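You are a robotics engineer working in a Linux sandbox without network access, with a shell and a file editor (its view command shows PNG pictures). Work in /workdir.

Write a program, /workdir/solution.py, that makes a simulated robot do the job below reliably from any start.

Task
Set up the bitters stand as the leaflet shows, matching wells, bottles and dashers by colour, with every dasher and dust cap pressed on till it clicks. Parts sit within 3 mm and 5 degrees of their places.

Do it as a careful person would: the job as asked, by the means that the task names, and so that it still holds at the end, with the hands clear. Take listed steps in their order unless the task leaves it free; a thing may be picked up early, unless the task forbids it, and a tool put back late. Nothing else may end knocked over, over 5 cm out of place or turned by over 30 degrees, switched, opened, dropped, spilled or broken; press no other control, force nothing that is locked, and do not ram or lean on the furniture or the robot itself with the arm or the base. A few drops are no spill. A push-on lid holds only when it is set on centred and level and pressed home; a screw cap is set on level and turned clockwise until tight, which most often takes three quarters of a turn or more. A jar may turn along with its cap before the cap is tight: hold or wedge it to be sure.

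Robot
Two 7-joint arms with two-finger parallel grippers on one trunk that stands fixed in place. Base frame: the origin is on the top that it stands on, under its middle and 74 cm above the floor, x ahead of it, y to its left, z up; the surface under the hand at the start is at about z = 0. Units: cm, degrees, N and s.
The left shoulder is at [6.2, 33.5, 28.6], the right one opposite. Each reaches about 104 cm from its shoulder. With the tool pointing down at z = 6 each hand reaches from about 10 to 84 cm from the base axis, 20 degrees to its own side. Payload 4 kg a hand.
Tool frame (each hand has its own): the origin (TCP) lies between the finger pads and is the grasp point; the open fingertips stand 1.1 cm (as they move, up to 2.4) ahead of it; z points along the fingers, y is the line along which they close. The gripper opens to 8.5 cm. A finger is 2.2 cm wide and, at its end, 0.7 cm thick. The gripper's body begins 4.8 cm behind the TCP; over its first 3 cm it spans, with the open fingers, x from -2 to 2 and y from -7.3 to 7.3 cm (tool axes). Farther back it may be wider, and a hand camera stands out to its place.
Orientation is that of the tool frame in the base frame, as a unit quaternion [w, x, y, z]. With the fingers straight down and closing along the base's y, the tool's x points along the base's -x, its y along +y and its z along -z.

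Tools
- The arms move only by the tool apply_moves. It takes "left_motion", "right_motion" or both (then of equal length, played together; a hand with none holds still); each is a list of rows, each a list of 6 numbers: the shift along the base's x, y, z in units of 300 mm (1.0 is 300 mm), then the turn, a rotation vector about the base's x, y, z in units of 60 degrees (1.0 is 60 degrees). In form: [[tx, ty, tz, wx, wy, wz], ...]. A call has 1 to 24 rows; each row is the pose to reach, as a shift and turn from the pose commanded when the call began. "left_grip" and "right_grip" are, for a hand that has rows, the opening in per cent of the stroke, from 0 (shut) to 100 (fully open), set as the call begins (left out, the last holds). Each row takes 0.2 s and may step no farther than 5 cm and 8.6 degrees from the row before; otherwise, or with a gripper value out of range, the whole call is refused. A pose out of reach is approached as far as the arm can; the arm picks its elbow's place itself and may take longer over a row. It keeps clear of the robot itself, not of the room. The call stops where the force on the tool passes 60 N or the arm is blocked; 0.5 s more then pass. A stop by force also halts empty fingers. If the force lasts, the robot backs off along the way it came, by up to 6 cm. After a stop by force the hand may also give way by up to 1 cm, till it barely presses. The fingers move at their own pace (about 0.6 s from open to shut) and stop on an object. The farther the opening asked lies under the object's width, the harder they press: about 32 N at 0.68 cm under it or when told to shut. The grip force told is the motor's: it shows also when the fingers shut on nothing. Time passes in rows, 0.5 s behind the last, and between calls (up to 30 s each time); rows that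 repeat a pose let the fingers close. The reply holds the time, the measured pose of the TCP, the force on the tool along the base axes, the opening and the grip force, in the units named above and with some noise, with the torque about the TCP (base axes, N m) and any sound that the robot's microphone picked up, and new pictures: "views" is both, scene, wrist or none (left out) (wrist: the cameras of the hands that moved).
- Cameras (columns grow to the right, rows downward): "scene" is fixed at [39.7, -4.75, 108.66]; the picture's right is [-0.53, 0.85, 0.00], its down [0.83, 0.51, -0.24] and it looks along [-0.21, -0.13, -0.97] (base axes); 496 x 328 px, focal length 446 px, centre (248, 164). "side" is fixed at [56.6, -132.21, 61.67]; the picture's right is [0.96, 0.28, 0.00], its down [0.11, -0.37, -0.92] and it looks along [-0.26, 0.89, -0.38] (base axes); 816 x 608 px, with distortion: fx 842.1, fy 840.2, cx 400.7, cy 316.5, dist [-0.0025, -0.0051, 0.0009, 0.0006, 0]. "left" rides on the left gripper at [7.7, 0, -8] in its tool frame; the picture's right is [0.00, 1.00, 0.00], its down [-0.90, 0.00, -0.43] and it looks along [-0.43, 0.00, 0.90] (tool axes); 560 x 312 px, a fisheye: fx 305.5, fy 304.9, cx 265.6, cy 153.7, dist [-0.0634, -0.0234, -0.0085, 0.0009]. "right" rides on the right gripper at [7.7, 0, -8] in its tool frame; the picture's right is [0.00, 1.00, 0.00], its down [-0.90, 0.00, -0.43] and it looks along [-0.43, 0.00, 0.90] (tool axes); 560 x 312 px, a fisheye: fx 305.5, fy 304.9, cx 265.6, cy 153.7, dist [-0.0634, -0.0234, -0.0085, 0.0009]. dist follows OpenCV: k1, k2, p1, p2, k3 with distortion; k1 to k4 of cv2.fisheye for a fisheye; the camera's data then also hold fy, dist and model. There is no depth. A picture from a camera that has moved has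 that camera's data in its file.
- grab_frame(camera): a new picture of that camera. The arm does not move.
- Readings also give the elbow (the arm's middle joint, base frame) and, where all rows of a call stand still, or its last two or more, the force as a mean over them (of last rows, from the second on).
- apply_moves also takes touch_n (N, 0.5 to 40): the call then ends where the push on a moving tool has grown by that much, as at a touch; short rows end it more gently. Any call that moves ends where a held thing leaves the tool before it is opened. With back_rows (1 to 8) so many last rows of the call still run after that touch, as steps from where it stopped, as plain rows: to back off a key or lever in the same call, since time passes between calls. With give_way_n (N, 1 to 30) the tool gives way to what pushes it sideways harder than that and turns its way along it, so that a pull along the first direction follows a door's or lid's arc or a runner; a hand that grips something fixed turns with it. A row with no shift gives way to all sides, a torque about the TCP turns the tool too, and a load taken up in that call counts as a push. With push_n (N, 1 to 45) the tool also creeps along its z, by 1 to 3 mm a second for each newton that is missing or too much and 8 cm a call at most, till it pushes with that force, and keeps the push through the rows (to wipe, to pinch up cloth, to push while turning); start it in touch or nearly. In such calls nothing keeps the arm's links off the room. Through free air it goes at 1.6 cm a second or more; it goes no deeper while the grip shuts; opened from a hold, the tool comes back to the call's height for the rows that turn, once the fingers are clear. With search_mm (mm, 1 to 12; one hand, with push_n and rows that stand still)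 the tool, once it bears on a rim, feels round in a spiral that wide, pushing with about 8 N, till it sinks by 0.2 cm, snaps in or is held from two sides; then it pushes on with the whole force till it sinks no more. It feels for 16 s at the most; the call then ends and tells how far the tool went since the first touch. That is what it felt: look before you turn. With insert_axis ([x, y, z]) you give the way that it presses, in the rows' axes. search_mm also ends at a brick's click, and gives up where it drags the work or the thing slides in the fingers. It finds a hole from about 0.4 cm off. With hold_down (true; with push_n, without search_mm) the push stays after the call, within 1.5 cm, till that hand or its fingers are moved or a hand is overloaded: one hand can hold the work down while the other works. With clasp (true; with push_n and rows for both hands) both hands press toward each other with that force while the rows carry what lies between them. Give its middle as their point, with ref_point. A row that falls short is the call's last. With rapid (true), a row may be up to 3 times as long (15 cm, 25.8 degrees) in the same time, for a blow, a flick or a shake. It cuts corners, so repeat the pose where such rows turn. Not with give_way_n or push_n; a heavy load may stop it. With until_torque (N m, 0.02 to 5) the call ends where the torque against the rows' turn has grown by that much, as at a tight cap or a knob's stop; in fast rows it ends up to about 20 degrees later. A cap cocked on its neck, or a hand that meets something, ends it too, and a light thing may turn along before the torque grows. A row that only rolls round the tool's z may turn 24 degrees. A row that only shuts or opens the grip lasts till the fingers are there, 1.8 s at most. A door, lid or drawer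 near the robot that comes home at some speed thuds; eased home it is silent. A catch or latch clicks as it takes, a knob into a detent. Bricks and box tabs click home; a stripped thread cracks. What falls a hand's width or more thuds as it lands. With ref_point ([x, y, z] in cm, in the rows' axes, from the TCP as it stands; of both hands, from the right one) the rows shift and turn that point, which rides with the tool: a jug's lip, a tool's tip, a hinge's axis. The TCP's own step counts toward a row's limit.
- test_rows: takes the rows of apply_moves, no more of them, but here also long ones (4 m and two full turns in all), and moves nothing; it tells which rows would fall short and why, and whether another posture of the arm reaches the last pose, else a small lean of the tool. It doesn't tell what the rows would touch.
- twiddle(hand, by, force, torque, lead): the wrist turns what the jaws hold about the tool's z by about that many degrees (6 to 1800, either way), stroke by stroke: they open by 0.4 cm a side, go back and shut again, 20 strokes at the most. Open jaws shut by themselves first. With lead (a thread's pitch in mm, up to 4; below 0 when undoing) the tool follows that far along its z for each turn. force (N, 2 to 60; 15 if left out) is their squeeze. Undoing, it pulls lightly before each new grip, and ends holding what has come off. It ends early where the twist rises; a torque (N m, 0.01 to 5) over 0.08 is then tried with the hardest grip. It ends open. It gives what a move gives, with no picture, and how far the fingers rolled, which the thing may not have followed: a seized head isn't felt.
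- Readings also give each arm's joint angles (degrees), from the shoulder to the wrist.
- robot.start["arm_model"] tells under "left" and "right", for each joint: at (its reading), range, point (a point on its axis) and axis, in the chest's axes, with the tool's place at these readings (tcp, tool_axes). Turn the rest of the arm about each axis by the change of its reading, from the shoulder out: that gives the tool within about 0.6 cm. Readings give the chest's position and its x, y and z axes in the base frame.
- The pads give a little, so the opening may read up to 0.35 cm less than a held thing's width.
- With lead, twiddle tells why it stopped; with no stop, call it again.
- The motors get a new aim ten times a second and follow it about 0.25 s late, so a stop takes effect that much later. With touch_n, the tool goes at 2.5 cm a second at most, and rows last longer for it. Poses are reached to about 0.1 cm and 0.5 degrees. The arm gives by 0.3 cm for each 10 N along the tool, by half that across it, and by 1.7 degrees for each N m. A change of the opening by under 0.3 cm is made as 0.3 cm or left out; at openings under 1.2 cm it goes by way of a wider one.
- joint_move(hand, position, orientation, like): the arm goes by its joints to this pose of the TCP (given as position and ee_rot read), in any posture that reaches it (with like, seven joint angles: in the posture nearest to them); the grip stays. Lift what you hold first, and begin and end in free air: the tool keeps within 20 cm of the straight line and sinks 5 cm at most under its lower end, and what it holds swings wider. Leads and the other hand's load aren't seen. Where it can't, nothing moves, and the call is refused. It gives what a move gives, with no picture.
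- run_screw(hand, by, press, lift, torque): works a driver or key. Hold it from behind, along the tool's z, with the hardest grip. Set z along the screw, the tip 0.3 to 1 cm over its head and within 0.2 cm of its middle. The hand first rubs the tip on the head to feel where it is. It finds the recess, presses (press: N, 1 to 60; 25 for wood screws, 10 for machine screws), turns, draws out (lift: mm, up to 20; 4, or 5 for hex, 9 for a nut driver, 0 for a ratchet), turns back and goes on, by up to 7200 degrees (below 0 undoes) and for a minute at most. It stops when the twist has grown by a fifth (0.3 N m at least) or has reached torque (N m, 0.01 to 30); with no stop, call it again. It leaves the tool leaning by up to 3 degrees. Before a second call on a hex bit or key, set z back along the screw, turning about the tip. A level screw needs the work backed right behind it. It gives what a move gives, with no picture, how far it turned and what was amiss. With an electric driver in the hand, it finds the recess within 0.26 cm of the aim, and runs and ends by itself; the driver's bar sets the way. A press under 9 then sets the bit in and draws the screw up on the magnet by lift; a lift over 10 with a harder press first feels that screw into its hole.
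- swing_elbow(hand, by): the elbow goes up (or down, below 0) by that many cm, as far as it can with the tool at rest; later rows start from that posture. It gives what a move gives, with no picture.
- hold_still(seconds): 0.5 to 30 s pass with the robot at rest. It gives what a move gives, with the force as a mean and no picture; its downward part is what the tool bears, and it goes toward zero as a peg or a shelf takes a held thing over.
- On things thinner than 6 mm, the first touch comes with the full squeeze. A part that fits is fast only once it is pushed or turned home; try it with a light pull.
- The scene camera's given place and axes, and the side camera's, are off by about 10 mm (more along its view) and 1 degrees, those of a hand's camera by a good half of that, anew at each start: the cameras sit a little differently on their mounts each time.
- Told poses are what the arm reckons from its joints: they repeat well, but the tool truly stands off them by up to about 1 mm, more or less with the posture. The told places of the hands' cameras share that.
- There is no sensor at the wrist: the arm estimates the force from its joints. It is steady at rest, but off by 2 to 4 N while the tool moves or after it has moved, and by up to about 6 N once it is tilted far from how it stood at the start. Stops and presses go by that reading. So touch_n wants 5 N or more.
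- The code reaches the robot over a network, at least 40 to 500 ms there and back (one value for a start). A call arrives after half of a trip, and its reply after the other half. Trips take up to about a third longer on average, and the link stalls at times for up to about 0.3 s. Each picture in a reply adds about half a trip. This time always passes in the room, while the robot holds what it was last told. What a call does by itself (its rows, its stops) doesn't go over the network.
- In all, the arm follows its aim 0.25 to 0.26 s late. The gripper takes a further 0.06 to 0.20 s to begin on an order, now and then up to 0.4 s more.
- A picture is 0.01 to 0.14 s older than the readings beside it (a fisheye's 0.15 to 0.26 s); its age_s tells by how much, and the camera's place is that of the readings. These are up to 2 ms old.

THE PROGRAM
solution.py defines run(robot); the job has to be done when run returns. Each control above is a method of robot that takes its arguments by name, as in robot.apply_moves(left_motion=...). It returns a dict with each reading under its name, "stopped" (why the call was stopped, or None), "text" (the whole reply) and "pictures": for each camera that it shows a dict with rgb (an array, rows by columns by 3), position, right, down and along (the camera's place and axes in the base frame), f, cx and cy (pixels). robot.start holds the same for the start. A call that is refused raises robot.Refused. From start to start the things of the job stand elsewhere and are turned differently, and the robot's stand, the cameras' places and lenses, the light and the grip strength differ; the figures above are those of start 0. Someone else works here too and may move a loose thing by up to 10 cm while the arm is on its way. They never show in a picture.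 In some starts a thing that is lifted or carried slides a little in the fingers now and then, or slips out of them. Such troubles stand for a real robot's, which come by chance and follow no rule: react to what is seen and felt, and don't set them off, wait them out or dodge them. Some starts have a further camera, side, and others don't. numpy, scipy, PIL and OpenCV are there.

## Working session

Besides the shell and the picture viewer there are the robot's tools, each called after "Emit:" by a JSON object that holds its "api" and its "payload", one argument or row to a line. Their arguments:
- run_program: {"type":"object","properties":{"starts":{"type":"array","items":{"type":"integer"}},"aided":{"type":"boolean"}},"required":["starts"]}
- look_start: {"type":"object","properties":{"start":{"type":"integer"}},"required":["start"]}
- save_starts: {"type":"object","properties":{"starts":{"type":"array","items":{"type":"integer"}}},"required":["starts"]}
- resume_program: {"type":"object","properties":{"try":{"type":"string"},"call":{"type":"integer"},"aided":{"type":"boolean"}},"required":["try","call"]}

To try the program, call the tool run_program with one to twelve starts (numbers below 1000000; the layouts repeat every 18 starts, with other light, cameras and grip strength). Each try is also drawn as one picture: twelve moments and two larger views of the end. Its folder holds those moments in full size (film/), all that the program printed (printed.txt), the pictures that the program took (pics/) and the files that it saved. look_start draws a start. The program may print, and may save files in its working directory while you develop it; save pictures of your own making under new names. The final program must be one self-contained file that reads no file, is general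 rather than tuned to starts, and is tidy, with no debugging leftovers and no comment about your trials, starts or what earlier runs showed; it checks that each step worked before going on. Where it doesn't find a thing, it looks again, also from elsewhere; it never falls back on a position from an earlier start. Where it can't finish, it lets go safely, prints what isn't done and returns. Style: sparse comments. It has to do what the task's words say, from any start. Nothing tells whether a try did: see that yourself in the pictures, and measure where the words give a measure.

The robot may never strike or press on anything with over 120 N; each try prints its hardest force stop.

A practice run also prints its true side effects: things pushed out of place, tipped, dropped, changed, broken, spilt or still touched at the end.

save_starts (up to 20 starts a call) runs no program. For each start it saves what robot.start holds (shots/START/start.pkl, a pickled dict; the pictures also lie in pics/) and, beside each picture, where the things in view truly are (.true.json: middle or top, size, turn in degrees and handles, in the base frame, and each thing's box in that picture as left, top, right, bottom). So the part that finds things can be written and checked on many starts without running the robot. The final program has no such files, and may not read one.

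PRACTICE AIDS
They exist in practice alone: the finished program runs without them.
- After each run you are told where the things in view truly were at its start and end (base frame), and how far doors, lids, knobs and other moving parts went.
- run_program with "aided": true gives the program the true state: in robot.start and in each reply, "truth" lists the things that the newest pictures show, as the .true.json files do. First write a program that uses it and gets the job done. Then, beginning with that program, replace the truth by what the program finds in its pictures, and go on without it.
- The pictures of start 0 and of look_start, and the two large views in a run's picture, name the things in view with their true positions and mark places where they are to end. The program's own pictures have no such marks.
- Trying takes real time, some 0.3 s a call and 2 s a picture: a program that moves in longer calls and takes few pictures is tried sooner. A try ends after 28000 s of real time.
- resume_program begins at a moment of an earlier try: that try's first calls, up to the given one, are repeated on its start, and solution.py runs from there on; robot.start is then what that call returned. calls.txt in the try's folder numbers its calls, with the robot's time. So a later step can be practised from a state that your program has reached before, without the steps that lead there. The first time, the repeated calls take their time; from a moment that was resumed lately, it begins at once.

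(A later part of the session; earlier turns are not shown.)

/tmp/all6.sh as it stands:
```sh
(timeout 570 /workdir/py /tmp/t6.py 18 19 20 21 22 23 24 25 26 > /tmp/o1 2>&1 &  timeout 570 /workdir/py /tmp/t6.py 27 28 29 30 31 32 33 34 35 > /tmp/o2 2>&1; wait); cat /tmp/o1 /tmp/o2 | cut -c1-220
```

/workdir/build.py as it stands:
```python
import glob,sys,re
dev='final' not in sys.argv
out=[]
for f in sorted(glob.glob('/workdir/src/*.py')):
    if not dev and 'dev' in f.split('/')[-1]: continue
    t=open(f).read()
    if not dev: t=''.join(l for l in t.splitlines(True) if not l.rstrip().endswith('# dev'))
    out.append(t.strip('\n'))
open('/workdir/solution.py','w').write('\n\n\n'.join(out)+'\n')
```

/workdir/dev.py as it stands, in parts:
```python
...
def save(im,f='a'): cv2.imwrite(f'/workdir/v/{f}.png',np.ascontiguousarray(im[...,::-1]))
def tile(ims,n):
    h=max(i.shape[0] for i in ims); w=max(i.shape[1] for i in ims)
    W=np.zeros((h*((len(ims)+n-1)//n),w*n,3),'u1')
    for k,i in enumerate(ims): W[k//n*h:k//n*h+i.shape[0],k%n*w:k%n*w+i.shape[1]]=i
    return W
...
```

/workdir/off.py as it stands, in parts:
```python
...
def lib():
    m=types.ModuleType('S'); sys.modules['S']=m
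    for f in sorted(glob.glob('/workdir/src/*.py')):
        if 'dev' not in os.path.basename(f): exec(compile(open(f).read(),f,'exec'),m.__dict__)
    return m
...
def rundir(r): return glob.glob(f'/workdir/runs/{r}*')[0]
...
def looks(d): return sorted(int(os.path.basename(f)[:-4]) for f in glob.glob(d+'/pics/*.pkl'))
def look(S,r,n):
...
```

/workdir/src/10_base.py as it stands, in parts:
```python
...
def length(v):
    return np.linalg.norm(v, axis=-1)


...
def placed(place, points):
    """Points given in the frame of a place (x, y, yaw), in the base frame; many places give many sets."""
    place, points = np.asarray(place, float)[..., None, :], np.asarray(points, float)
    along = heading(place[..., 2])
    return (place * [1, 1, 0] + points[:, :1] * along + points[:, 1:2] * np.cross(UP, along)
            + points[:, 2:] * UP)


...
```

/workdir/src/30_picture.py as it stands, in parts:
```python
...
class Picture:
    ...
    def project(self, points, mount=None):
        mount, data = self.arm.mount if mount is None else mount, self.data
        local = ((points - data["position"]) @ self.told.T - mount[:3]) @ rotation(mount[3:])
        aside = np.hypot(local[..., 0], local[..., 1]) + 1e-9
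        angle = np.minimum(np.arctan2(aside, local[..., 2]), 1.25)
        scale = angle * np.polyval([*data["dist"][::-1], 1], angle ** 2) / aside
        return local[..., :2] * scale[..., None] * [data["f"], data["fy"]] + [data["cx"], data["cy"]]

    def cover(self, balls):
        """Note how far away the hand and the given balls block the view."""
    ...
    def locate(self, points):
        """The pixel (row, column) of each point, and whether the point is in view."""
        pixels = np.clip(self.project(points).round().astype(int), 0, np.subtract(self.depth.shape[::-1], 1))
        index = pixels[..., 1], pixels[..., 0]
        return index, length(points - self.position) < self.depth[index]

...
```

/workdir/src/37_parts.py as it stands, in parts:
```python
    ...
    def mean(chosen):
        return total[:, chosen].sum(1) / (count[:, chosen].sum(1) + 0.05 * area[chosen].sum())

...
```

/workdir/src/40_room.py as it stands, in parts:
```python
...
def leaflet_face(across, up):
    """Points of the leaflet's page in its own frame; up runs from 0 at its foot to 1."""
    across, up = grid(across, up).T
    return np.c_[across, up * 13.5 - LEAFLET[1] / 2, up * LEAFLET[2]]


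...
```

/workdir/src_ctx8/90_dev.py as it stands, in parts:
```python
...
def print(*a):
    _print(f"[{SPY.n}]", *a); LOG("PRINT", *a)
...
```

```bash
cd /workdir && (sh /tmp/all6.sh | cut -c1-140); cat > /tmp/h3.py <<'E'
from off import *
S=lib()
best=[]
r='040_start118'
for n in looks(rundir(r))[:40]:
    p,room=look(S,r,n)
    if room.leaflet is None: continue
    p.cover(np.zeros((0,4)))
    pts=S.placed(room.leaflet,S.leaflet_face([-20,0,20],[0.05,.5,.95]))
    if p.locate(pts)[1].mean()>.8: best.append((S.length(p.position-pts[4]),n,p,room))
best.sort(key=lambda b:b[0]); print([(round(b[0]),b[1]) for b in best])
ims=[]
for _,n,p,room in best[:1]:
    pts=S.placed(room.leaflet,S.leaflet_face(np.linspace(-21,21,840),np.linspace(1,0,600))).reshape(840,600,3).transpose(1,0,2)
    ims.append(cv2.remap(p.data['rgb'],p.project(pts).astype('f4'),None,cv2.INTER_CUBIC))
save(tile(ims,1))
E
./py /tmp/h3.py
```

```text
18 t 18 12 12 block [ 0.1 -0.  -1. ]; yellow dasher z 0.58 for 0.0; yellow dasher [ 40.1 -47.6   0. ] err 0.59 0; bot-0.42 bot+0.73 das-0.31
19 t 23 12 12 block [0.2 0.2 0. ]; bot-0.33 bot+0.57 das-0.28 das+0.77 dus-0.44 dus+0.80; empty -0.01
20 t 19 12 12 block [0.1 0.2 0. ]; bot-0.25 bot+0.68 das+0.73 dus-0.60 dus+0.87; empty 0.01
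21 t 26 12 12 block [0.1 0.2 0. ]; bot-0.43 bot+0.61 das+0.72 dus-0.55 dus+0.86; empty -0.03
22 t 23 12 12 block [0.1 0.1 0. ]; bot-0.33 bot+0.69 das-0.29 das+0.64 dus-0.50 dus+0.79; empty -0.04
23 t 20 12 12 block [0.1 0.1 0. ]; bot-0.40 bot+0.78 das+0.78 dus-0.67 dus+0.89; empty -0.04
24 t 25 12 12 block [0.1 0.2 0. ]; bot-0.48 bot+0.57 das+0.69 dus-0.49 dus+0.73; empty -0.02
25 t 24 12 12 block [0.1 0.1 0. ]; bot-0.37 bot+0.70 das-0.32 das+0.70 dus-0.61 dus+0.82; empty -0.02
26 t 21 12 12 block [ 0.1 -0.   1. ]; bot-0.37 bot+0.68 das-0.33 das+0.68 dus-0.54 dus+0.85; empty -0.01
27 t 24 12 12 block [0.1 0.2 0. ]; bot-0.36 bot+0.62 das+0.72 dus-0.50 dus+0.78; empty -0.06
28 t 46 12 11 block [0.  0.1 0. ]; red dasher z 0.08 for 0.6; red dasher [50.2 -5.4  0.6] err 0.64 0; black dust cap [ 57.5 -10.6   0. ] err
29 t 20 12 12 block [-0.1  0.1 -1. ]; black dust cap [ 42.3 -42.6   0. ] err 0.40 0; bot-0.29 bot+0.69 das+0.69 dus-0.54 dus+0.80; empty -0.
30 t 26 12 12 block [0.2 0.1 0. ]; bot-0.33 bot+0.64 das-0.42 das+0.70 dus-0.46 dus+0.75; empty -0.02
31 t 20 12 12 block [0.2 0.1 0. ]; yellow dasher z 0.61 for 0.0; yellow dasher [ 23.1 -34.7   0. ] err 0.61 0; bot-0.37 bot+0.72 das-0.56 da
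32 t 24 12 12 block [0.4 0.3 0. ]; bot-0.44 bot+0.74 das-0.27 das+0.69 dus-0.57 dus+0.82; empty -0.04
33 t 25 12 12 block [0.2 0.1 0. ]; bot-0.36 bot+0.66 das+0.74 dus-0.39 dus+0.82; empty 0.01
34 t 21 12 12 block [0.1 0.1 0. ]; bot-0.34 bot+0.68 das+0.70 dus-0.53 dus+0.70; empty -0.01
35 t 21 12 12 block [ 0.3  0.3 -1. ]; bot-0.35 bot+0.67 das-0.36 das+0.68 dus-0.52 dus+0.70; empty -0.07
[(35, 138)]
```

View /workdir/v/a.png

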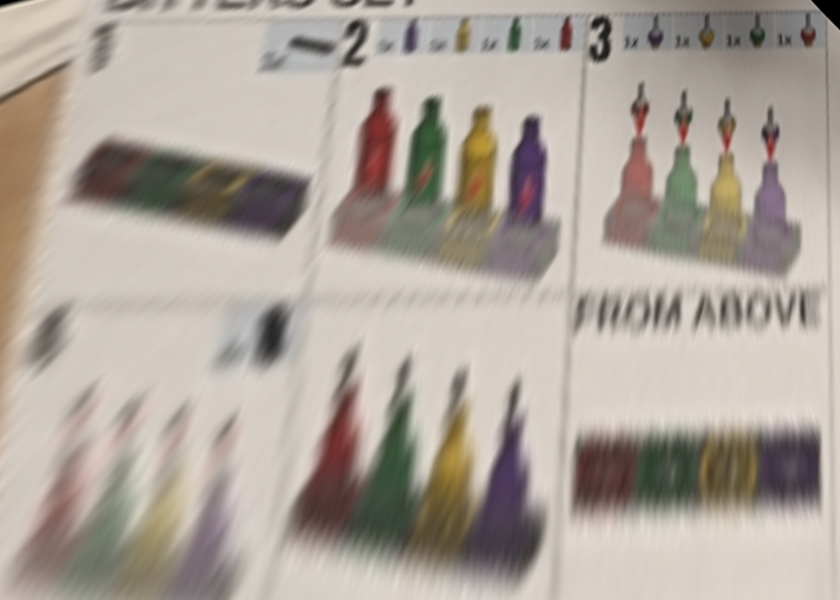

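```bash
cd /workdir && ./py /tmp/t6.py 28 | cut -c1-400; mv src src_new && cp -r src_ctx8 src && ./py /tmp/t6.py 28 | cut -c1-400; rm -rf src && mv src_new src && python3 build.py && ls src
```

```text
('bottle', 'red', array([ 25.8, -12.1,   0.1]), '0.88 0.55 0.75', array([0., 0., 1.]), np.False_)
('bottle', 'red', array([ 26.5, -11.7,   4.2]), '0.46 0.26 0.32', array([0., 0., 1.]), np.False_)
('bottle', 'red', array([33.6, -6.2,  6.5]), '0.31 0.22 0.28', array([-0.83, -0.56,  0.  ]), np.False_)
('bottle', 'red', array([28.1, 19. ,  3.9]), '0.56 0.32 0.29', array([-0.73,  0.48,  0.49]), np.True_)
('bottle', 'green', array([12.7, -8.5,  0. ]), '0.87 0.55 0.82', array([0., 0., 1.]), np.False_)
('bottle', 'green', array([17.1, -5.8,  2.4]), '0.53 0.32 0.25', array([-0.88, -0.48,  0.  ]), np.False_)
('bottle', 'green', array([14.1, -7.8,  4.2]), '0.49 0.26 0.42', array([0., 0., 1.]), np.False_)
('bottle', 'green', array([21.7, -5.7,  6.5]), '0.35 0.22 0.29', array([-0.94, -0.33,  0.  ]), np.False_)
('bottle', 'yellow', array([  7.9, -16.6,   0. ]), '0.81 0.58 0.80', array([0., 0., 1.]), np.False_)
('bottle', 'yellow', array([  9.4, -16.7,   4.2]), '0.48 0.29 0.46', array([0., 0., 1.]), np.False_)
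('bottle', 'yellow', array([ 10.5, -19.9,   6.5]), '0.38 0.30 0.35', array([0.09, 1.  , 0.  ]), np.False_)
('bottle', 'purple', array([15.2, -0.1,  0.1]), '0.87 0.61 0.77', array([0., 0., 1.]), np.False_)
('bottle', 'purple', array([21.1,  0.6,  2.4]), '0.50 0.24 0.31', array([-0.99, -0.13,  0.  ]), np.False_)
('dasher', 'red', array([50.2, -5.8,  0.1]), '0.68 0.71 0.53', array([0., 0., 1.]), np.False_)
('dasher', 'red', array([50.1, -5.5,  0.6]), '0.75 0.54 0.56', array([0., 0., 1.]), np.False_)
('dasher', 'red', array([48.6, -7.8,  1.4]), '0.52 0.30 0.21', array([0.73, 0.68, 0.  ]), np.False_)
('dasher', 'green', array([ 55. , -15.1,   0. ]), '0.80 0.51 0.73', array([0., 0., 1.]), np.False_)
('dasher', 'green', array([ 55. , -14.9,   0.5]), '0.69 0.39 0.59', array([0., 0., 1.]), np.False_)
('dasher', 'green', array([ 55.7, -15.9,   1.4]), '0.60 0.36 0.29', array([-0.58,  0.81,  0.  ]), np.False_)
('dasher', 'green', array([36.4, 10. ,  4.8]), '0.34 0.18 0.34', array([0., 0., 1.]), np.False_)
('dasher', 'green', array([36.4,  8.4,  5.5]), '0.50 0.27 0.31', array([-0.73,  0.68,  0.  ]), np.False_)
('dasher', 'green', array([38.9,  5.6,  4.8]), '0.35 0.15 0.33', array([0., 0., 1.]), np.False_)
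('dasher', 'green', array([38.5,  6.5,  5.5]), '0.55 0.20 0.54', array([ 0.79, -0.61,  0.  ]), np.False_)
('dasher', 'yellow', array([64. , -8.7,  0.1]), '0.76 0.69 0.48', array([0., 0., 1.]), np.False_)
('dasher', 'yellow', array([63.9, -8.8,  0.6]), '0.75 0.46 0.28', array([0., 0., 1.]), np.False_)
('dasher', 'purple', array([ 43. , -15.2,   0. ]), '0.45 0.26 0.30', array([0., 0., 1.]), np.False_)
('dasher', 'purple', array([ 42.8, -14.5,   0.6]), '0.47 0.29 0.21', array([0., 0., 1.]), np.False_)
('dasher', 'purple', array([ 42.9, -11.8,   1.3]), '0.69 0.62 0.60', array([ 0.03, -1.  ,  0.  ]), np.False_)
('dasher', 'purple', array([54.6,  7.4,  4.2]), '0.34 0.18 0.31', array([0., 0., 1.]), np.False_)
('dasher', 'purple', array([53.3,  2. ,  5.5]), '0.53 0.19 0.32', array([-0.1,  1. ,  0. ]), np.False_)
('dasher', 'purple', array([50.1,  6.5,  4.2]), '0.35 0.22 0.34', array([0., 0., 1.]), np.False_)
('dasher', 'purple', array([48.9,  9. ,  5.6]), '0.43 0.21 0.25', array([ 0.47, -0.88,  0.  ]), np.False_)
('dasher', 'purple', array([50. ,  5.9,  4.2]), '0.33 0.25 0.33', array([0., 0., 1.]), np.False_)
('dasher', 'purple', array([51. ,  2.2,  5.6]), '0.48 0.21 0.41', array([-0.14,  0.99,  0.  ]), np.False_)
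('dust cap', 'black', array([63.5, -0.6,  0. ]), '0.68 0.75 0.68', array([0., 0., 1.]), np.False_)
('dust cap', 'black', array([64.7, -1.3,  0.6]), '0.61 0.52 0.61', array([-0.89,  0.45,  0.  ]), np.False_)
('dust cap', 'black', array([ 57.4, -10.6,  -0. ]), '0.72 0.62 0.72', array([0., 0., 1.]), np.False_)
('dust cap', 'black', array([ 58.1, -11.9,   0.7]), '0.65 0.56 0.65', array([-0.55,  0.83,  0.  ]), np.False_)
('dust cap', 'black', array([67.6, 10.6, -0. ]), '0.66 0.87 0.66', array([0., 0., 1.]), np.False_)
('dust cap', 'black', array([69.1, 10.4,  0.6]), '0.65 0.58 0.66', array([-0.99,  0.12,  0.  ]), np.False_)
('dust cap', 'black', array([71. , 19.1, -0. ]), '0.63 0.76 0.63', array([0., 0., 1.]), np.False_)
('dust cap', 'black', array([72.6, 19.4,  0.6]), '0.64 0.65 0.64', array([-0.98, -0.19,  0.  ]), np.False_)
('dust cap', 'black', array([86.6,  6.1,  0. ]), '0.46 0.45 0.46', array([0., 0., 1.]), np.False_)
('dust cap', 'black', array([86.9,  7.7,  0.7]), '0.46 0.37 0.46', array([ 0.65, -0.76,  0.  ]), np.False_)
('dust cap', 'black', array([49.2,  9.7,  0. ]), '0.76 0.26 0.76', array([0., 0., 1.]), np.False_)
('dust cap', 'black', array([30. , 12.6,  0. ]), '0.75 0.46 0.75', array([0., 0., 1.]), np.False_)
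('dust cap', 'black', array([51.7,  3.6,  4.2]), '0.50 0.27 0.50', array([0., 0., 1.]), np.False_)
('dust cap', 'black', array([52.7,  3.8,  4.8]), '0.69 0.24 0.69', array([0.43, 0.9 , 0.  ]), np.False_)
('dust cap', 'black', array([44.9,  4.6,  4.2]), '0.42 0.25 0.42', array([0., 0., 1.]), np.False_)
('dust cap', 'black', array([44.5,  4.7,  4.8]), '0.69 0.20 0.69', array([-0.83,  0.55,  0.  ]), np.False_)
('dust cap', 'black', array([29.2, 10.1,  4.2]), '0.41 0.24 0.41', array([0., 0., 1.]), np.False_)
('dust cap', 'black', array([29.1,  9.8,  4.8]), '0.63 0.26 0.63', array([-0.19, -0.98,  0.  ]), np.False_)
('dust cap', 'black', array([29.7,  6.9,  4.2]), '0.44 0.25 0.45', array([0., 0., 1.]), np.False_)
('dust cap', 'black', array([32. ,  7.3,  4.8]), '0.65 0.22 0.65', array([-0.99, -0.16,  0.  ]), np.False_)
('dust cap', 'black', array([36.8,  5.8,  4.2]), '0.42 0.17 0.42', array([0., 0., 1.]), np.False_)
('dust cap', 'black', array([37.3,  5.7,  4.8]), '0.62 0.21 0.62', array([0.94, 0.33, 0.  ]), np.False_)
('dust cap', 'black', array([26.8,  6.5,  4.2]), '0.47 0.30 0.47', array([0., 0., 1.]), np.False_)
('dust cap', 'black', array([27.7,  5.8,  4.8]), '0.57 0.44 0.57', array([-0.58,  0.81,  0.  ]), np.False_)
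('dust cap', 'black', array([33. ,  5.4,  4.2]), '0.40 0.26 0.40', array([0., 0., 1.]), np.False_)
('dust cap', 'black', array([33.7,  5.5,  4.8]), '0.50 0.38 0.50', array([-0.94, -0.34,  0.  ]), np.False_)
('dust cap', 'black', array([54.1,  2.2,  4.2]), '0.35 0.28 0.35', array([0., 0., 1.]), np.False_)
('dust cap', 'black', array([55.1,  3.3,  4.9]), '0.51 0.30 0.51', array([-0.76, -0.65,  0.  ]), np.False_)
('dust cap', 'black', array([54.9,  8.4,  4.2]), '0.33 0.24 0.33', array([0., 0., 1.]), np.False_)
('dust cap', 'black', array([54.1,  9. ,  4.8]), '0.48 0.24 0.49', array([ 0.67, -0.74,  0.  ]), np.False_)
('dust cap', 'black', array([29.3, 12.5,  4.8]), '0.52 0.25 0.52', array([-0.87, -0.49,  0.  ]), np.False_)
('dust cap', 'black', array([41.4,  8.7,  4.2]), '0.33 0.23 0.34', array([0., 0., 1.]), np.False_)
('dust cap', 'black', array([42.6,  9.9,  4.8]), '0.42 0.21 0.42', array([-0.73, -0.68,  0.  ]), np.False_)
[('red dasher', array([50.2, -5.4,  0.6])), ('green dasher', array([ 55.1, -15.1,   0. ])), ('yellow dasher', array([64.2, -8.7,  0. ])), ('purple dasher', array([ 43.1 , -11.75,   1.4 ]))]
28 t 51 12 11 block [0.  0.1 0. ]; red dasher z 0.08 for 0.6; red dasher [50.2 -5.4  0.6] err 0.64 0; black dust cap [ 57.5 -10.6   0. ] err 11.63 0; bot-0.40 bot+0.66 das-0.35 das+0.61 dus-0.56 dus+0.65; empty -0.01
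('bottle', 'red', array([ 25.8, -12.1,   0.1]), '0.88 0.55 0.75', array([0., 0., 1.]), np.False_)
('bottle', 'red', array([ 26.5, -11.7,   4.2]), '0.46 0.26 0.32', array([0., 0., 1.]), np.False_)
('bottle', 'red', array([33.6, -6.2,  6.5]), '0.31 0.22 0.28', array([-0.83, -0.56,  0.  ]), np.False_)
('bottle', 'red', array([28.1, 19. ,  3.9]), '0.56 0.32 0.29', array([-0.73,  0.48,  0.49]), np.True_)
('bottle', 'green', array([12.7, -8.5,  0. ]), '0.87 0.55 0.82', array([0., 0., 1.]), np.False_)
('bottle', 'green', array([17.1, -5.8,  2.4]), '0.53 0.32 0.25', array([-0.88, -0.48,  0.  ]), np.False_)
('bottle', 'green', array([14.1, -7.8,  4.2]), '0.49 0.26 0.42', array([0., 0., 1.]), np.False_)
('bottle', 'green', array([21.7, -5.7,  6.5]), '0.35 0.22 0.29', array([-0.94, -0.33,  0.  ]), np.False_)
('bottle', 'yellow', array([  7.9, -16.6,   0. ]), '0.81 0.58 0.80', array([0., 0., 1.]), np.False_)
('bottle', 'yellow', array([  9.4, -16.7,   4.2]), '0.48 0.29 0.46', array([0., 0., 1.]), np.False_)
('bottle', 'yellow', array([ 10.5, -19.9,   6.5]), '0.38 0.30 0.35', array([0.09, 1.  , 0.  ]), np.False_)
('bottle', 'purple', array([15.2, -0.1,  0.1]), '0.87 0.61 0.77', array([0., 0., 1.]), np.False_)
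('bottle', 'purple', array([21.1,  0.6,  2.4]), '0.50 0.24 0.31', array([-0.99, -0.13,  0.  ]), np.False_)
('dasher', 'red', array([50.2, -5.8,  0.1]), '0.68 0.71 0.53', array([0., 0., 1.]), np.False_)
('dasher', 'red', array([50.1, -5.5,  0.6]), '0.75 0.54 0.56', array([0., 0., 1.]), np.False_)
('dasher', 'red', array([48.6, -7.8,  1.4]), '0.52 0.30 0.21', array([0.73, 0.68, 0.  ]), np.False_)
('dasher', 'green', array([ 55. , -15.1,   0. ]), '0.80 0.51 0.73', array([0., 0., 1.]), np.False_)
('dasher', 'green', array([ 55. , -14.9,   0.5]), '0.69 0.39 0.59', array([0., 0., 1.]), np.False_)
('dasher', 'green', array([ 55.7, -15.9,   1.4]), '0.60 0.36 0.29', array([-0.58,  0.81,  0.  ]), np.False_)
('dasher', 'green', array([36.4, 10. ,  4.8]), '0.34 0.18 0.34', array([0., 0., 1.]), np.False_)
('dasher', 'green', array([36.4,  8.4,  5.5]), '0.50 0.27 0.31', array([-0.73,  0.68,  0.  ]), np.False_)
('dasher', 'green', array([38.9,  5.6,  4.8]), '0.35 0.15 0.33', array([0., 0., 1.]), np.False_)
('dasher', 'green', array([38.5,  6.5,  5.5]), '0.55 0.20 0.54', array([ 0.79, -0.61,  0.  ]), np.False_)
('dasher', 'yellow', array([64. , -8.7,  0.1]), '0.76 0.69 0.48', array([0., 0., 1.]), np.False_)
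('dasher', 'yellow', array([63.9, -8.8,  0.6]), '0.75 0.46 0.28', array([0., 0., 1.]), np.False_)
('dasher', 'purple', array([ 43. , -15.2,   0. ]), '0.45 0.26 0.30', array([0., 0., 1.]), np.False_)
('dasher', 'purple', array([ 42.8, -14.5,   0.6]), '0.47 0.29 0.21', array([0., 0., 1.]), np.False_)
('dasher', 'purple', array([ 42.9, -11.8,   1.3]), '0.69 0.62 0.60', array([ 0.03, -1.  ,  0.  ]), np.False_)
('dasher', 'purple', array([54.6,  7.4,  4.2]), '0.34 0.18 0.31', array([0., 0., 1.]), np.False_)
('dasher', 'purple', array([53.3,  2. ,  5.5]), '0.53 0.19 0.32', array([-0.1,  1. ,  0. ]), np.False_)
('dasher', 'purple', array([50.1,  6.5,  4.2]), '0.35 0.22 0.34', array([0., 0., 1.]), np.False_)
('dasher', 'purple', array([48.9,  9. ,  5.6]), '0.43 0.21 0.25', array([ 0.47, -0.88,  0.  ]), np.False_)
('dasher', 'purple', array([50. ,  5.9,  4.2]), '0.33 0.25 0.33', array([0., 0., 1.]), np.False_)
('dasher', 'purple', array([51. ,  2.2,  5.6]), '0.48 0.21 0.41', array([-0.14,  0.99,  0.  ]), np.False_)
('dust cap', 'black', array([63.5, -0.6,  0. ]), '0.68 0.75 0.68', array([0., 0., 1.]), np.False_)
('dust cap', 'black', array([64.7, -1.3,  0.6]), '0.61 0.52 0.61', array([-0.89,  0.45,  0.  ]), np.False_)
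('dust cap', 'black', array([ 57.4, -10.6,  -0. ]), '0.72 0.62 0.72', array([0., 0., 1.]), np.False_)
('dust cap', 'black', array([ 58.1, -11.9,   0.7]), '0.65 0.56 0.65', array([-0.55,  0.83,  0.  ]), np.False_)
('dust cap', 'black', array([67.6, 10.6, -0. ]), '0.66 0.87 0.66', array([0., 0., 1.]), np.False_)
('dust cap', 'black', array([69.1, 10.4,  0.6]), '0.65 0.58 0.66', array([-0.99,  0.12,  0.  ]), np.False_)
('dust cap', 'black', array([71. , 19.1, -0. ]), '0.63 0.76 0.63', array([0., 0., 1.]), np.False_)
('dust cap', 'black', array([72.6, 19.4,  0.6]), '0.64 0.65 0.64', array([-0.98, -0.19,  0.  ]), np.False_)
('dust cap', 'black', array([86.6,  6.1,  0. ]), '0.46 0.45 0.46', array([0., 0., 1.]), np.False_)
('dust cap', 'black', array([86.9,  7.7,  0.7]), '0.46 0.37 0.46', array([ 0.65, -0.76,  0.  ]), np.False_)
('dust cap', 'black', array([49.2,  9.7,  0. ]), '0.76 0.26 0.76', array([0., 0., 1.]), np.False_)
('dust cap', 'black', array([30. , 12.6,  0. ]), '0.75 0.46 0.75', array([0., 0., 1.]), np.False_)
('dust cap', 'black', array([51.7,  3.6,  4.2]), '0.50 0.27 0.50', array([0., 0., 1.]), np.False_)
('dust cap', 'black', array([52.7,  3.8,  4.8]), '0.69 0.24 0.69', array([0.43, 0.9 , 0.  ]), np.False_)
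('dust cap', 'black', array([44.9,  4.6,  4.2]), '0.42 0.25 0.42', array([0., 0., 1.]), np.False_)
('dust cap', 'black', array([44.5,  4.7,  4.8]), '0.69 0.20 0.69', array([-0.83,  0.55,  0.  ]), np.False_)
('dust cap', 'black', array([29.2, 10.1,  4.2]), '0.41 0.24 0.41', array([0., 0., 1.]), np.False_)
('dust cap', 'black', array([29.1,  9.8,  4.8]), '0.63 0.26 0.63', array([-0.19, -0.98,  0.  ]), np.False_)
('dust cap', 'black', array([29.7,  6.9,  4.2]), '0.44 0.25 0.45', array([0., 0., 1.]), np.False_)
('dust cap', 'black', array([32. ,  7.3,  4.8]), '0.65 0.22 0.65', array([-0.99, -0.16,  0.  ]), np.False_)
('dust cap', 'black', array([36.8,  5.8,  4.2]), '0.42 0.17 0.42', array([0., 0., 1.]), np.False_)
('dust cap', 'black', array([37.3,  5.7,  4.8]), '0.62 0.21 0.62', array([0.94, 0.33, 0.  ]), np.False_)
('dust cap', 'black', array([26.8,  6.5,  4.2]), '0.47 0.30 0.47', array([0., 0., 1.]), np.False_)
('dust cap', 'black', array([27.7,  5.8,  4.8]), '0.57 0.44 0.57', array([-0.58,  0.81,  0.  ]), np.False_)
('dust cap', 'black', array([33. ,  5.4,  4.2]), '0.40 0.26 0.40', array([0., 0., 1.]), np.False_)
('dust cap', 'black', array([33.7,  5.5,  4.8]), '0.50 0.38 0.50', array([-0.94, -0.34,  0.  ]), np.False_)
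('dust cap', 'black', array([54.1,  2.2,  4.2]), '0.35 0.28 0.35', array([0., 0., 1.]), np.False_)
('dust cap', 'black', array([55.1,  3.3,  4.9]), '0.51 0.30 0.51', array([-0.76, -0.65,  0.  ]), np.False_)
('dust cap', 'black', array([54.9,  8.4,  4.2]), '0.33 0.24 0.33', array([0., 0., 1.]), np.False_)
('dust cap', 'black', array([54.1,  9. ,  4.8]), '0.48 0.24 0.49', array([ 0.67, -0.74,  0.  ]), np.False_)
('dust cap', 'black', array([29.3, 12.5,  4.8]), '0.52 0.25 0.52', array([-0.87, -0.49,  0.  ]), np.False_)
('dust cap', 'black', array([41.4,  8.7,  4.2]), '0.33 0.23 0.34', array([0., 0., 1.]), np.False_)
('dust cap', 'black', array([42.6,  9.9,  4.8]), '0.42 0.21 0.42', array([-0.73, -0.68,  0.  ]), np.False_)
[('red dasher', array([50.2, -5.4,  0.6])), ('green dasher', array([ 55.1, -15.1,   0. ])), ('yellow dasher', array([64.2, -8.7,  0. ])), ('purple dasher', array([ 43.1 , -11.75,   1.4 ]))]
28 t 50 12 11 block [0.  0.1 0. ]; red dasher z 0.08 for 0.6; red dasher [50.2 -5.4  0.6] err 0.64 0; black dust cap [ 57.5 -10.6   0. ] err 11.63 0; bot-0.40 bot+0.66 das-0.35 das+0.61 dus-0.56 dus+0.65; empty -0.01
10_base.py
20_arm.py
30_picture.py
35_fixtures.py
37_parts.py
40_room.py
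45_routes.py
50_plans.py
55_eyes.py
60_job.py
90_dev.py
```

Emit:
{"api": "run_program", "payload": {
  "starts": [126,127,130,131,132,135,136,143]
}}

```text
start 126: the program ran to its end; ended at 846 s after 465 calls; force stops 0; side effects: none; picture: runs/041_start126/film.png
truly, at the start (base frame, cm): bitters stand middle [27.5, -4.1, 2.1], turned -44.0 degrees; red bitters bottle middle [7.2, -8.4, 6.8], turned -96.0 degrees; green bitters bottle middle [11.7, 20.4, 6.8], turned 31.0 degrees; yellow bitters bottle middle [1.3, 13.4, 6.8], turned 135.0 degrees; purple bitters bottle middle [10.0, 0.2, 6.8], turned -137.0 degrees; red dasher middle [32.5, -21.8, 3.0], turned 101.0 degrees; dust cap middle [48.5, -25.8, 1.1], turned 154.0 degrees; green dasher middle [19.8, -18.5, 3.0], turned -2.0 degrees; dust cap middle [45.3, -19.9, 1.1], turned 112.0 degrees; yellow dasher middle [40.1, -47.6, 3.0], turned 103.0 degrees; dust cap middle [44.3, -24.4, 1.1], turned 92.0 degrees; purple dasher middle [32.8, -29.6, 3.6], turned 135.0 degrees; dust cap middle [53.0, -26.5, 1.1], turned 146.0 degrees; leaflet middle [42.4, 8.3, 13.3], turned -42.0 degrees; white button middle [53.6, -51.1, 0.9], turned -45.0 degrees; red button middle [57.5, -54.9, 0.9], turned -45.0 degrees
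truly, at the end (base frame, cm): bitters stand middle [27.5, -4.1, 2.1], turned -44.0 degrees; red bitters bottle middle [19.6, 3.6, 8.0], turned -96.0 degrees; green bitters bottle middle [24.9, -1.5, 8.0], turned 31.0 degrees; yellow bitters bottle middle [30.3, -6.7, 8.0], turned 135.0 degrees; purple bitters bottle middle [35.5, -11.9, 8.0], turned -136.0 degrees; red dasher middle [19.6, 3.6, 16.3], turned 101.0 degrees; dust cap middle [19.6, 3.6, 18.9], turned -147.0 degrees; green dasher middle [24.9, -1.5, 16.3], turned -2.0 degrees; dust cap middle [24.9, -1.5, 18.9], turned 112.0 degrees; yellow dasher middle [30.3, -6.7, 16.3], turned 104.0 degrees; dust cap middle [30.3, -6.7, 18.9], turned 92.0 degrees; purple dasher middle [35.5, -11.9, 16.3], turned 135.0 degrees; dust cap middle [35.5, -11.9, 18.9], turned 151.0 degrees
[465] end: home 12, sim 846s real 1237s cpu 92s

start 127: the program ran to its end; ended at 1325 s after 749 calls; force stops 0; side effects: none; picture: runs/041_start127/film.png
truly, at the start (base frame, cm): bitters stand middle [36.3, 3.6, 2.1], turned -88.0 degrees; red bitters bottle middle [15.3, 9.8, 6.8], turned 122.0 degrees; green bitters bottle middle [26.4, 32.5, 6.8], turned 2.0 degrees; yellow bitters bottle middle [16.5, 18.6, 6.8], turned -1.0 degrees; purple bitters bottle middle [27.5, 23.7, 6.8], turned -34.0 degrees; red dasher middle [26.5, -16.2, 3.0], turned 30.0 degrees; dust cap middle [44.2, -22.0, 1.1], turned 70.0 degrees; green dasher middle [28.4, -9.3, 3.0], turned -94.0 degrees; dust cap middle [28.2, -35.9, 1.1], turned 5.0 degrees; yellow dasher middle [8.1, -20.8, 3.0], turned 32.0 degrees; dust cap middle [49.3, -17.9, 1.1], turned -148.0 degrees; purple dasher middle [17.0, -7.6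, 3.6], turned 92.0 degrees; dust cap middle [40.7, -18.6, 1.1], turned 34.0 degrees; leaflet middle [58.2, 14.4, 13.3], turned -83.0 degrees; nozzle middle [36.3, -48.6, 2.5], turned 172.0 degrees; nozzle rest middle [36.3, -49.5, 0.7], turned -90.0 degrees
truly, at the end (base frame, cm): bitters stand middle [36.3, 3.6, 2.1], turned -88.0 degrees; red bitters bottle middle [35.9, 14.7, 8.0], turned 122.0 degrees; green bitters bottle middle [36.2, 7.3, 8.0], turned 2.0 degrees; yellow bitters bottle middle [36.4, -0.1, 8.0], turned -2.0 degrees; purple bitters bottle middle [36.8, -7.4, 8.0], turned -34.0 degrees; red dasher middle [35.9, 14.7, 16.3], turned 60.0 degrees; dust cap middle [36.2, 7.3, 18.9], turned 69.0 degrees; green dasher middle [36.2, 7.3, 16.3], turned -139.0 degrees; dust cap middle [36.4, -0.1, 18.9], turned 5.0 degrees; yellow dasher middle [36.4, -0.1, 16.3], turned 48.0 degrees; dust cap middle [36.8, -7.4, 18.9], turned 174.0 degrees; purple dasher middle [36.8, -7.4, 16.3], turned 92.0 degrees; dust cap middle [35.9, 14.7, 18.9], turned 33.0 degrees
[472] Setback: the black dust cap did not go in.
[622] Setback: the black dust cap slipped out of the fingers.
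[749] end: home 12, sim 1325s real 1762s cpu 113s

start 130: the program ran to its end; ended at 777 s after 461 calls; force stops 0; side effects: none; picture: runs/041_start130/film.png
truly, at the start (base frame, cm): bitters stand middle [42.1, 0.7, 2.1], turned 93.0 degrees; red bitters bottle middle [18.2, 7.3, 6.8], turned 58.0 degrees; green bitters bottle middle [23.0, 21.3, 6.8], turned -77.0 degrees; yellow bitters bottle middle [27.4, 41.7, 6.8], turned 47.0 degrees; purple bitters bottle middle [29.9, 13.7, 6.8], turned 83.0 degrees; red dasher middle [16.5, -18.7, 3.0], turned -88.0 degrees; dust cap middle [27.6, -12.9, 1.1], turned -13.0 degrees; green dasher middle [11.0, 6.8, 3.0], turned -71.0 degrees; dust cap middle [44.8, -18.6, 1.1], turned 43.0 degrees; yellow dasher middle [28.3, -28.5, 3.0], turned -99.0 degrees; dust cap middle [32.9, -10.2, 1.1], turned 83.0 degrees; purple dasher middle [27.5, -2.6, 3.0], turned 49.0 degrees; dust cap middle [42.6, -32.9, 1.1], turned -53.0 degrees; leaflet middle [59.1, 3.8, 13.3], turned -92.0 degrees; nozzle middle [36.3, -48.6, 2.5], turned 172.0 degrees; nozzle rest middle [36.3, -49.5, 0.7], turned -90.0 degrees
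truly, at the end (base frame, cm): bitters stand middle [42.1, 0.7, 2.1], turned 93.0 degrees; red bitters bottle middle [42.6, -10.5, 8.0], turned 60.0 degrees; green bitters bottle middle [42.3, -3.0, 8.0], turned -78.0 degrees; yellow bitters bottle middle [41.9, 4.3, 8.0], turned 62.0 degrees; purple bitters bottle middle [41.4, 11.7, 8.0], turned 83.0 degrees; red dasher middle [42.6, -10.5, 16.3], turned -117.0 degrees; dust cap middle [42.6, -10.5, 18.9], turned -13.0 degrees; green dasher middle [42.3, -3.0, 16.3], turned -71.0 degrees; dust cap middle [41.4, 11.7, 18.9], turned 42.0 degrees; yellow dasher middle [41.9, 4.3, 16.3], turned -99.0 degrees; dust cap middle [42.3, -3.0, 18.9], turned 84.0 degrees; purple dasher middle [41.4, 11.7, 16.3], turned 49.0 degrees; dust cap middle [41.9, 4.3, 18.9], turned -38.0 degrees
[461] end: home 12, sim 777s real 1187s cpu 106s

start 131: the program ran to its end; ended at 688 s after 446 calls; force stops 0; side effects: none; picture: runs/041_start131/film.png
truly, at the start (base frame, cm): bitters stand middle [39.4, 5.3, 2.1], turned -88.0 degrees; red bitters bottle middle [15.6, 29.6, 6.8], turned -131.0 degrees; green bitters bottle middle [32.8, 44.5, 6.8], turned -107.0 degrees; yellow bitters bottle middle [24.2, 38.2, 6.8], turned -70.0 degrees; purple bitters bottle middle [27.2, 16.2, 6.8], turned 5.0 degrees; red dasher middle [12.4, -10.7, 3.0], turned 161.0 degrees; dust cap middle [40.9, -22.3, 1.1], turned 98.0 degrees; green dasher middle [29.2, -7.1, 3.0], turned 142.0 degrees; dust cap middle [30.1, -15.6, 1.1], turned 93.0 degrees; yellow dasher middle [13.4, -21.3, 3.0], turned -20.0 degrees; dust cap middle [35.9, -21.6, 1.1], turned -171.0 degrees; purple dasher middle [30.6, -0.1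, 3.0], turned -82.0 degrees; dust cap middle [48.1, -20.6, 1.1], turned 171.0 degrees; leaflet middle [59.3, 8.3, 13.3], turned -85.0 degrees; drying block middle [22.3, -17.0, 1.0], turned -90.0 degrees; nozzle middle [36.3, -48.6, 2.5], turned 172.0 degrees
truly, at the end (base frame, cm): bitters stand middle [39.4, 5.3, 2.1], turned -88.0 degrees; red bitters bottle middle [39.0, 16.4, 8.0], turned -115.0 degrees; green bitters bottle middle [39.2, 9.0, 8.0], turned -107.0 degrees; yellow bitters bottle middle [39.6, 1.6, 8.0], turned -100.0 degrees; purple bitters bottle middle [39.8, -5.9, 8.0], turned 5.0 degrees; red dasher middle [39.0, 16.4, 16.3], turned 161.0 degrees; dust cap middle [39.6, 1.6, 18.9], turned 97.0 degrees; green dasher middle [39.2, 9.0, 16.3], turned 143.0 degrees; dust cap middle [39.0, 16.4, 18.9], turned 93.0 degrees; yellow dasher middle [39.6, 1.6, 16.3], turned -20.0 degrees; dust cap middle [39.2, 9.0, 18.9], turned -172.0 degrees; purple dasher middle [39.8, -5.9, 16.3], turned -52.0 degrees; dust cap middle [39.8, -5.9, 18.9], turned 176.0 degrees
[446] end: home 12, sim 688s real 1029s cpu 96s

start 132: the program ran to its end; ended at 864 s after 464 calls; force stops 0; side effects: none; picture: runs/041_start132/film.png
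truly, at the start (base frame, cm): bitters stand middle [36.7, 9.8, 2.1], turned -89.0 degrees; red bitters bottle middle [22.9, 29.0, 6.8], turned -174.0 degrees; green bitters bottle middle [43.8, 36.0, 6.8], turned -38.0 degrees; yellow bitters bottle middle [15.9, 34.2, 6.8], turned 12.0 degrees; purple bitters bottle middle [33.1, 35.8, 6.8], turned 9.0 degrees; red dasher middle [35.3, -21.6, 3.0], turned 126.0 degrees; dust cap middle [31.6, -10.9, 1.1], turned -12.0 degrees; green dasher middle [29.4, -3.1, 3.0], turned 11.0 degrees; dust cap middle [27.5, -18.8, 1.1], turned 60.0 degrees; yellow dasher middle [4.6, -15.5, 3.0], turned -152.0 degrees; dust cap middle [36.3, -14.6, 1.1], turned -168.0 degrees; purple dasher middle [8.8, -0.5, 3.0], turned -44.0 degrees; dust cap middle [44.6, -18.1, 1.1], turned -16.0 degrees; leaflet middle [53.8, 6.6, 13.3], turned -86.0 degrees; drying block middle [22.3, -12.0, 1.0], turned -90.0 degrees; nozzle middle [36.3, -43.6, 2.5], turned 172.0 degrees
truly, at the end (base frame, cm): bitters stand middle [36.7, 9.8, 2.1], turned -89.0 degrees; red bitters bottle middle [36.4, 21.0, 8.0], turned -174.0 degrees; green bitters bottle middle [36.6, 13.5, 8.0], turned -38.0 degrees; yellow bitters bottle middle [36.8, 6.2, 8.0], turned -18.0 degrees; purple bitters bottle middle [37.0, -1.3, 8.0], turned 9.0 degrees; red dasher middle [36.4, 21.0, 16.3], turned 125.0 degrees; dust cap middle [36.4, 21.0, 18.9], turned -13.0 degrees; green dasher middle [36.6, 13.5, 16.3], turned 10.0 degrees; dust cap middle [36.8, 6.2, 18.9], turned 60.0 degrees; yellow dasher middle [36.8, 6.2, 16.3], turned -151.0 degrees; dust cap middle [36.6, 13.5, 18.9], turned -168.0 degrees; purple dasher middle [37.0, -1.3, 16.3], turned -45.0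 degrees; dust cap middle [37.0, -1.3, 18.9], turned -16.0 degrees
[464] end: home 12, sim 864s real 1281s cpu 96s

start 135: the program ran to its end; ended at 1245 s after 695 calls; force stops 0; side effects: none; picture: runs/041_start135/film.png
truly, at the start (base frame, cm): bitters stand middle [42.2, 11.5, 2.1], turned 85.0 degrees; red bitters bottle middle [35.0, 39.2, 6.8], turned -104.0 degrees; green bitters bottle middle [32.2, 47.8, 6.8], turned 88.0 degrees; yellow bitters bottle middle [19.4, 51.0, 6.8], turned -134.0 degrees; purple bitters bottle middle [20.2, 21.3, 6.8], turned -5.0 degrees; red dasher middle [11.8, -2.7, 3.0], turned -1.0 degrees; dust cap middle [31.8, -4.9, 1.1], turned 161.0 degrees; green dasher middle [27.3, 17.2, 3.0], turned -117.0 degrees; dust cap middle [32.8, -19.7, 1.1], turned 58.0 degrees; yellow dasher middle [38.2, -12.3, 3.0], turned -106.0 degrees; dust cap middle [46.1, -8.9, 1.1], turned -153.0 degrees; purple dasher middle [20.4, 5.4, 3.0], turned -123.0 degrees; dust cap middle [45.0, -18.9, 1.1], turned 32.0 degrees; leaflet middle [60.1, 13.9, 13.3], turned -89.0 degrees; drying block middle [22.3, -12.0, 1.0], turned -90.0 degrees; nozzle middle [36.3, -43.6, 2.5], turned 172.0 degrees
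truly, at the end (base frame, cm): bitters stand middle [42.2, 11.5, 2.1], turned 85.0 degrees; red bitters bottle middle [41.2, 0.3, 8.0], turned 36.0 degrees; green bitters bottle middle [41.9, 7.7, 8.0], turned 90.0 degrees; yellow bitters bottle middle [42.6, 15.1, 8.0], turned -135.0 degrees; purple bitters bottle middle [43.2, 22.5, 8.0], turned 134.0 degrees; red dasher middle [41.2, 0.3, 16.3], turned -17.0 degrees; dust cap middle [42.6, 15.1, 18.9], turned 138.0 degrees; green dasher middle [41.9, 7.7, 16.3], turned -108.0 degrees; dust cap middle [41.2, 0.3, 18.9], turned 58.0 degrees; yellow dasher middle [42.6, 15.1, 16.3], turned -107.0 degrees; dust cap middle [43.2, 22.5, 18.9], turned -152.0 degrees; purple dasher middle [43.2, 22.5, 16.3], turned -123.0 degrees; dust cap middle [41.9, 7.7, 18.9], turned 32.0 degrees
[147] Setback: the red bottle slipped out of the fingers.
[196] Setback: the purple bottle slipped out of the fingers.
[695] end: home 12, sim 1245s real 1660s cpu 149s

start 136: the program ran to its end; ended at 914 s after 551 calls; force stops 0; side effects: none; picture: runs/041_start136/film.png
truly, at the start (base frame, cm): bitters stand middle [41.2, 7.2, 2.1], turned -8.0 degrees; red bitters bottle middle [26.0, -12.1, 6.8], turned 8.0 degrees; green bitters bottle middle [12.8, -8.4, 6.8], turned -126.0 degrees; yellow bitters bottle middle [8.0, -16.7, 6.8], turned 73.0 degrees; purple bitters bottle middle [15.3, -0.1, 6.8], turned 12.0 degrees; red dasher middle [50.2, -5.4, 3.6], turned 178.0 degrees; dust cap middle [57.5, -10.7, 1.1], turned -100.0 degrees; green dasher middle [55.1, -15.1, 3.0], turned 94.0 degrees; dust cap middle [63.7, -0.7, 1.1], turned 155.0 degrees; yellow dasher middle [64.2, -8.8,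 3.0], turned 72.0 degrees; dust cap middle [67.7, 10.6, 1.1], turned -14.0 degrees; purple dasher middle [43.2, -14.7, 1.4], turned 2.0 degrees; dust cap middle [71.3, 19.1, 1.1], turned 106.0 degrees; leaflet middle [42.3, 28.0, 13.3], turned 11.0 degrees; drying block middle [47.3, -5.3, 1.0], turned -2.0 degrees
truly, at the end (base frame, cm): bitters stand middle [41.2, 7.2, 2.1], turned -8.0 degrees; red bitters bottle middle [30.3, 8.7, 8.0], turned 8.0 degrees; green bitters bottle middle [37.6, 7.7, 8.0], turned -141.0 degrees; yellow bitters bottle middle [44.9, 6.7, 8.0], turned 73.0 degrees; purple bitters bottle middle [52.2, 5.6, 8.0], turned 11.0 degrees; red dasher middle [30.3, 8.7, 16.3], turned 178.0 degrees; dust cap middle [30.3, 8.7, 18.9], turned -100.0 degrees; green dasher middle [37.6, 7.7, 16.3], turned 94.0 degrees; dust cap middle [37.6, 7.7, 18.9], turned 155.0 degrees; yellow dasher middle [44.9, 6.7, 16.3], turned 43.0 degrees; dust cap middle [44.9, 6.7, 18.9], turned 1.0 degrees; purple dasher middle [52.2, 5.6, 16.3], turned -144.0 degrees; dust cap middle [52.2, 5.6, 18.9], turned 106.0 degrees
[323] Setback: the purple dasher is not between the fingers.
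[551] end: home 12, sim 914s real 1364s cpu 108s

start 143: the program ran to its end; ended at 1159 s after 610 calls; force stops 0; side effects: none; picture: runs/041_start143/film.png
truly, at the start (base frame, cm): bitters stand middle [47.4, 5.0, 2.1], turned 4.0 degrees; red bitters bottle middle [27.6, -24.6, 6.8], turned -80.0 degrees; green bitters bottle middle [11.4, 5.1, 6.8], turned 90.0 degrees; yellow bitters bottle middle [6.2, -15.6, 6.8], turned -166.0 degrees; purple bitters bottle middle [25.4, 9.7, 6.8], turned 126.0 degrees; red dasher middle [74.9, -4.7, 3.0], turned -14.0 degrees; dust cap middle [54.2, -2.6, 1.1], turned -120.0 degrees; green dasher middle [50.5, -2.6, 1.3], turned 2.0 degrees; dust cap middle [76.3, 0.5, 1.1], turned 148.0 degrees; yellow dasher middle [68.5, -9.3, 3.6], turned -173.0 degrees; dust cap middle [70.6, -2.9, 1.1], turned -76.0 degrees; purple dasher middle [56.0, -2.9, 1.3], turned -1.0 degrees; dust cap middle [71.8, 9.1, 1.1], turned -129.0 degrees; leaflet middle [46.5, 28.0, 13.3], turned 0.0 degrees; drying block middle [59.9, -10.3, 1.0], turned 7.0 degrees
truly, at the end (base frame, cm): bitters stand middle [47.4, 5.0, 2.1], turned 4.0 degrees; red bitters bottle middle [36.4, 4.0, 8.0], turned -80.0 degrees; green bitters bottle middle [43.7, 4.6, 8.0], turned 90.0 degrees; yellow bitters bottle middle [51.2, 5.2, 8.0], turned -166.0 degrees; purple bitters bottle middle [58.6, 5.7, 8.0], turned 127.0 degrees; red dasher middle [36.4, 4.0, 16.3], turned -52.0 degrees; dust cap middle [43.7, 4.6, 18.9], turned -125.0 degrees; green dasher middle [43.7, 4.6, 16.3], turned -22.0 degrees; dust cap middle [58.6, 5.7, 18.9], turned 134.0 degrees; yellow dasher middle [51.2, 5.2, 16.3], turned -174.0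 degrees; dust cap middle [51.2, 5.2, 18.9], turned -76.0 degrees; purple dasher middle [58.6, 5.7, 16.3], turned 57.0 degrees; dust cap middle [36.4, 4.0, 18.9], turned -129.0 degrees
[610] end: home 12, sim 1158s real 1470s cpu 92s
```

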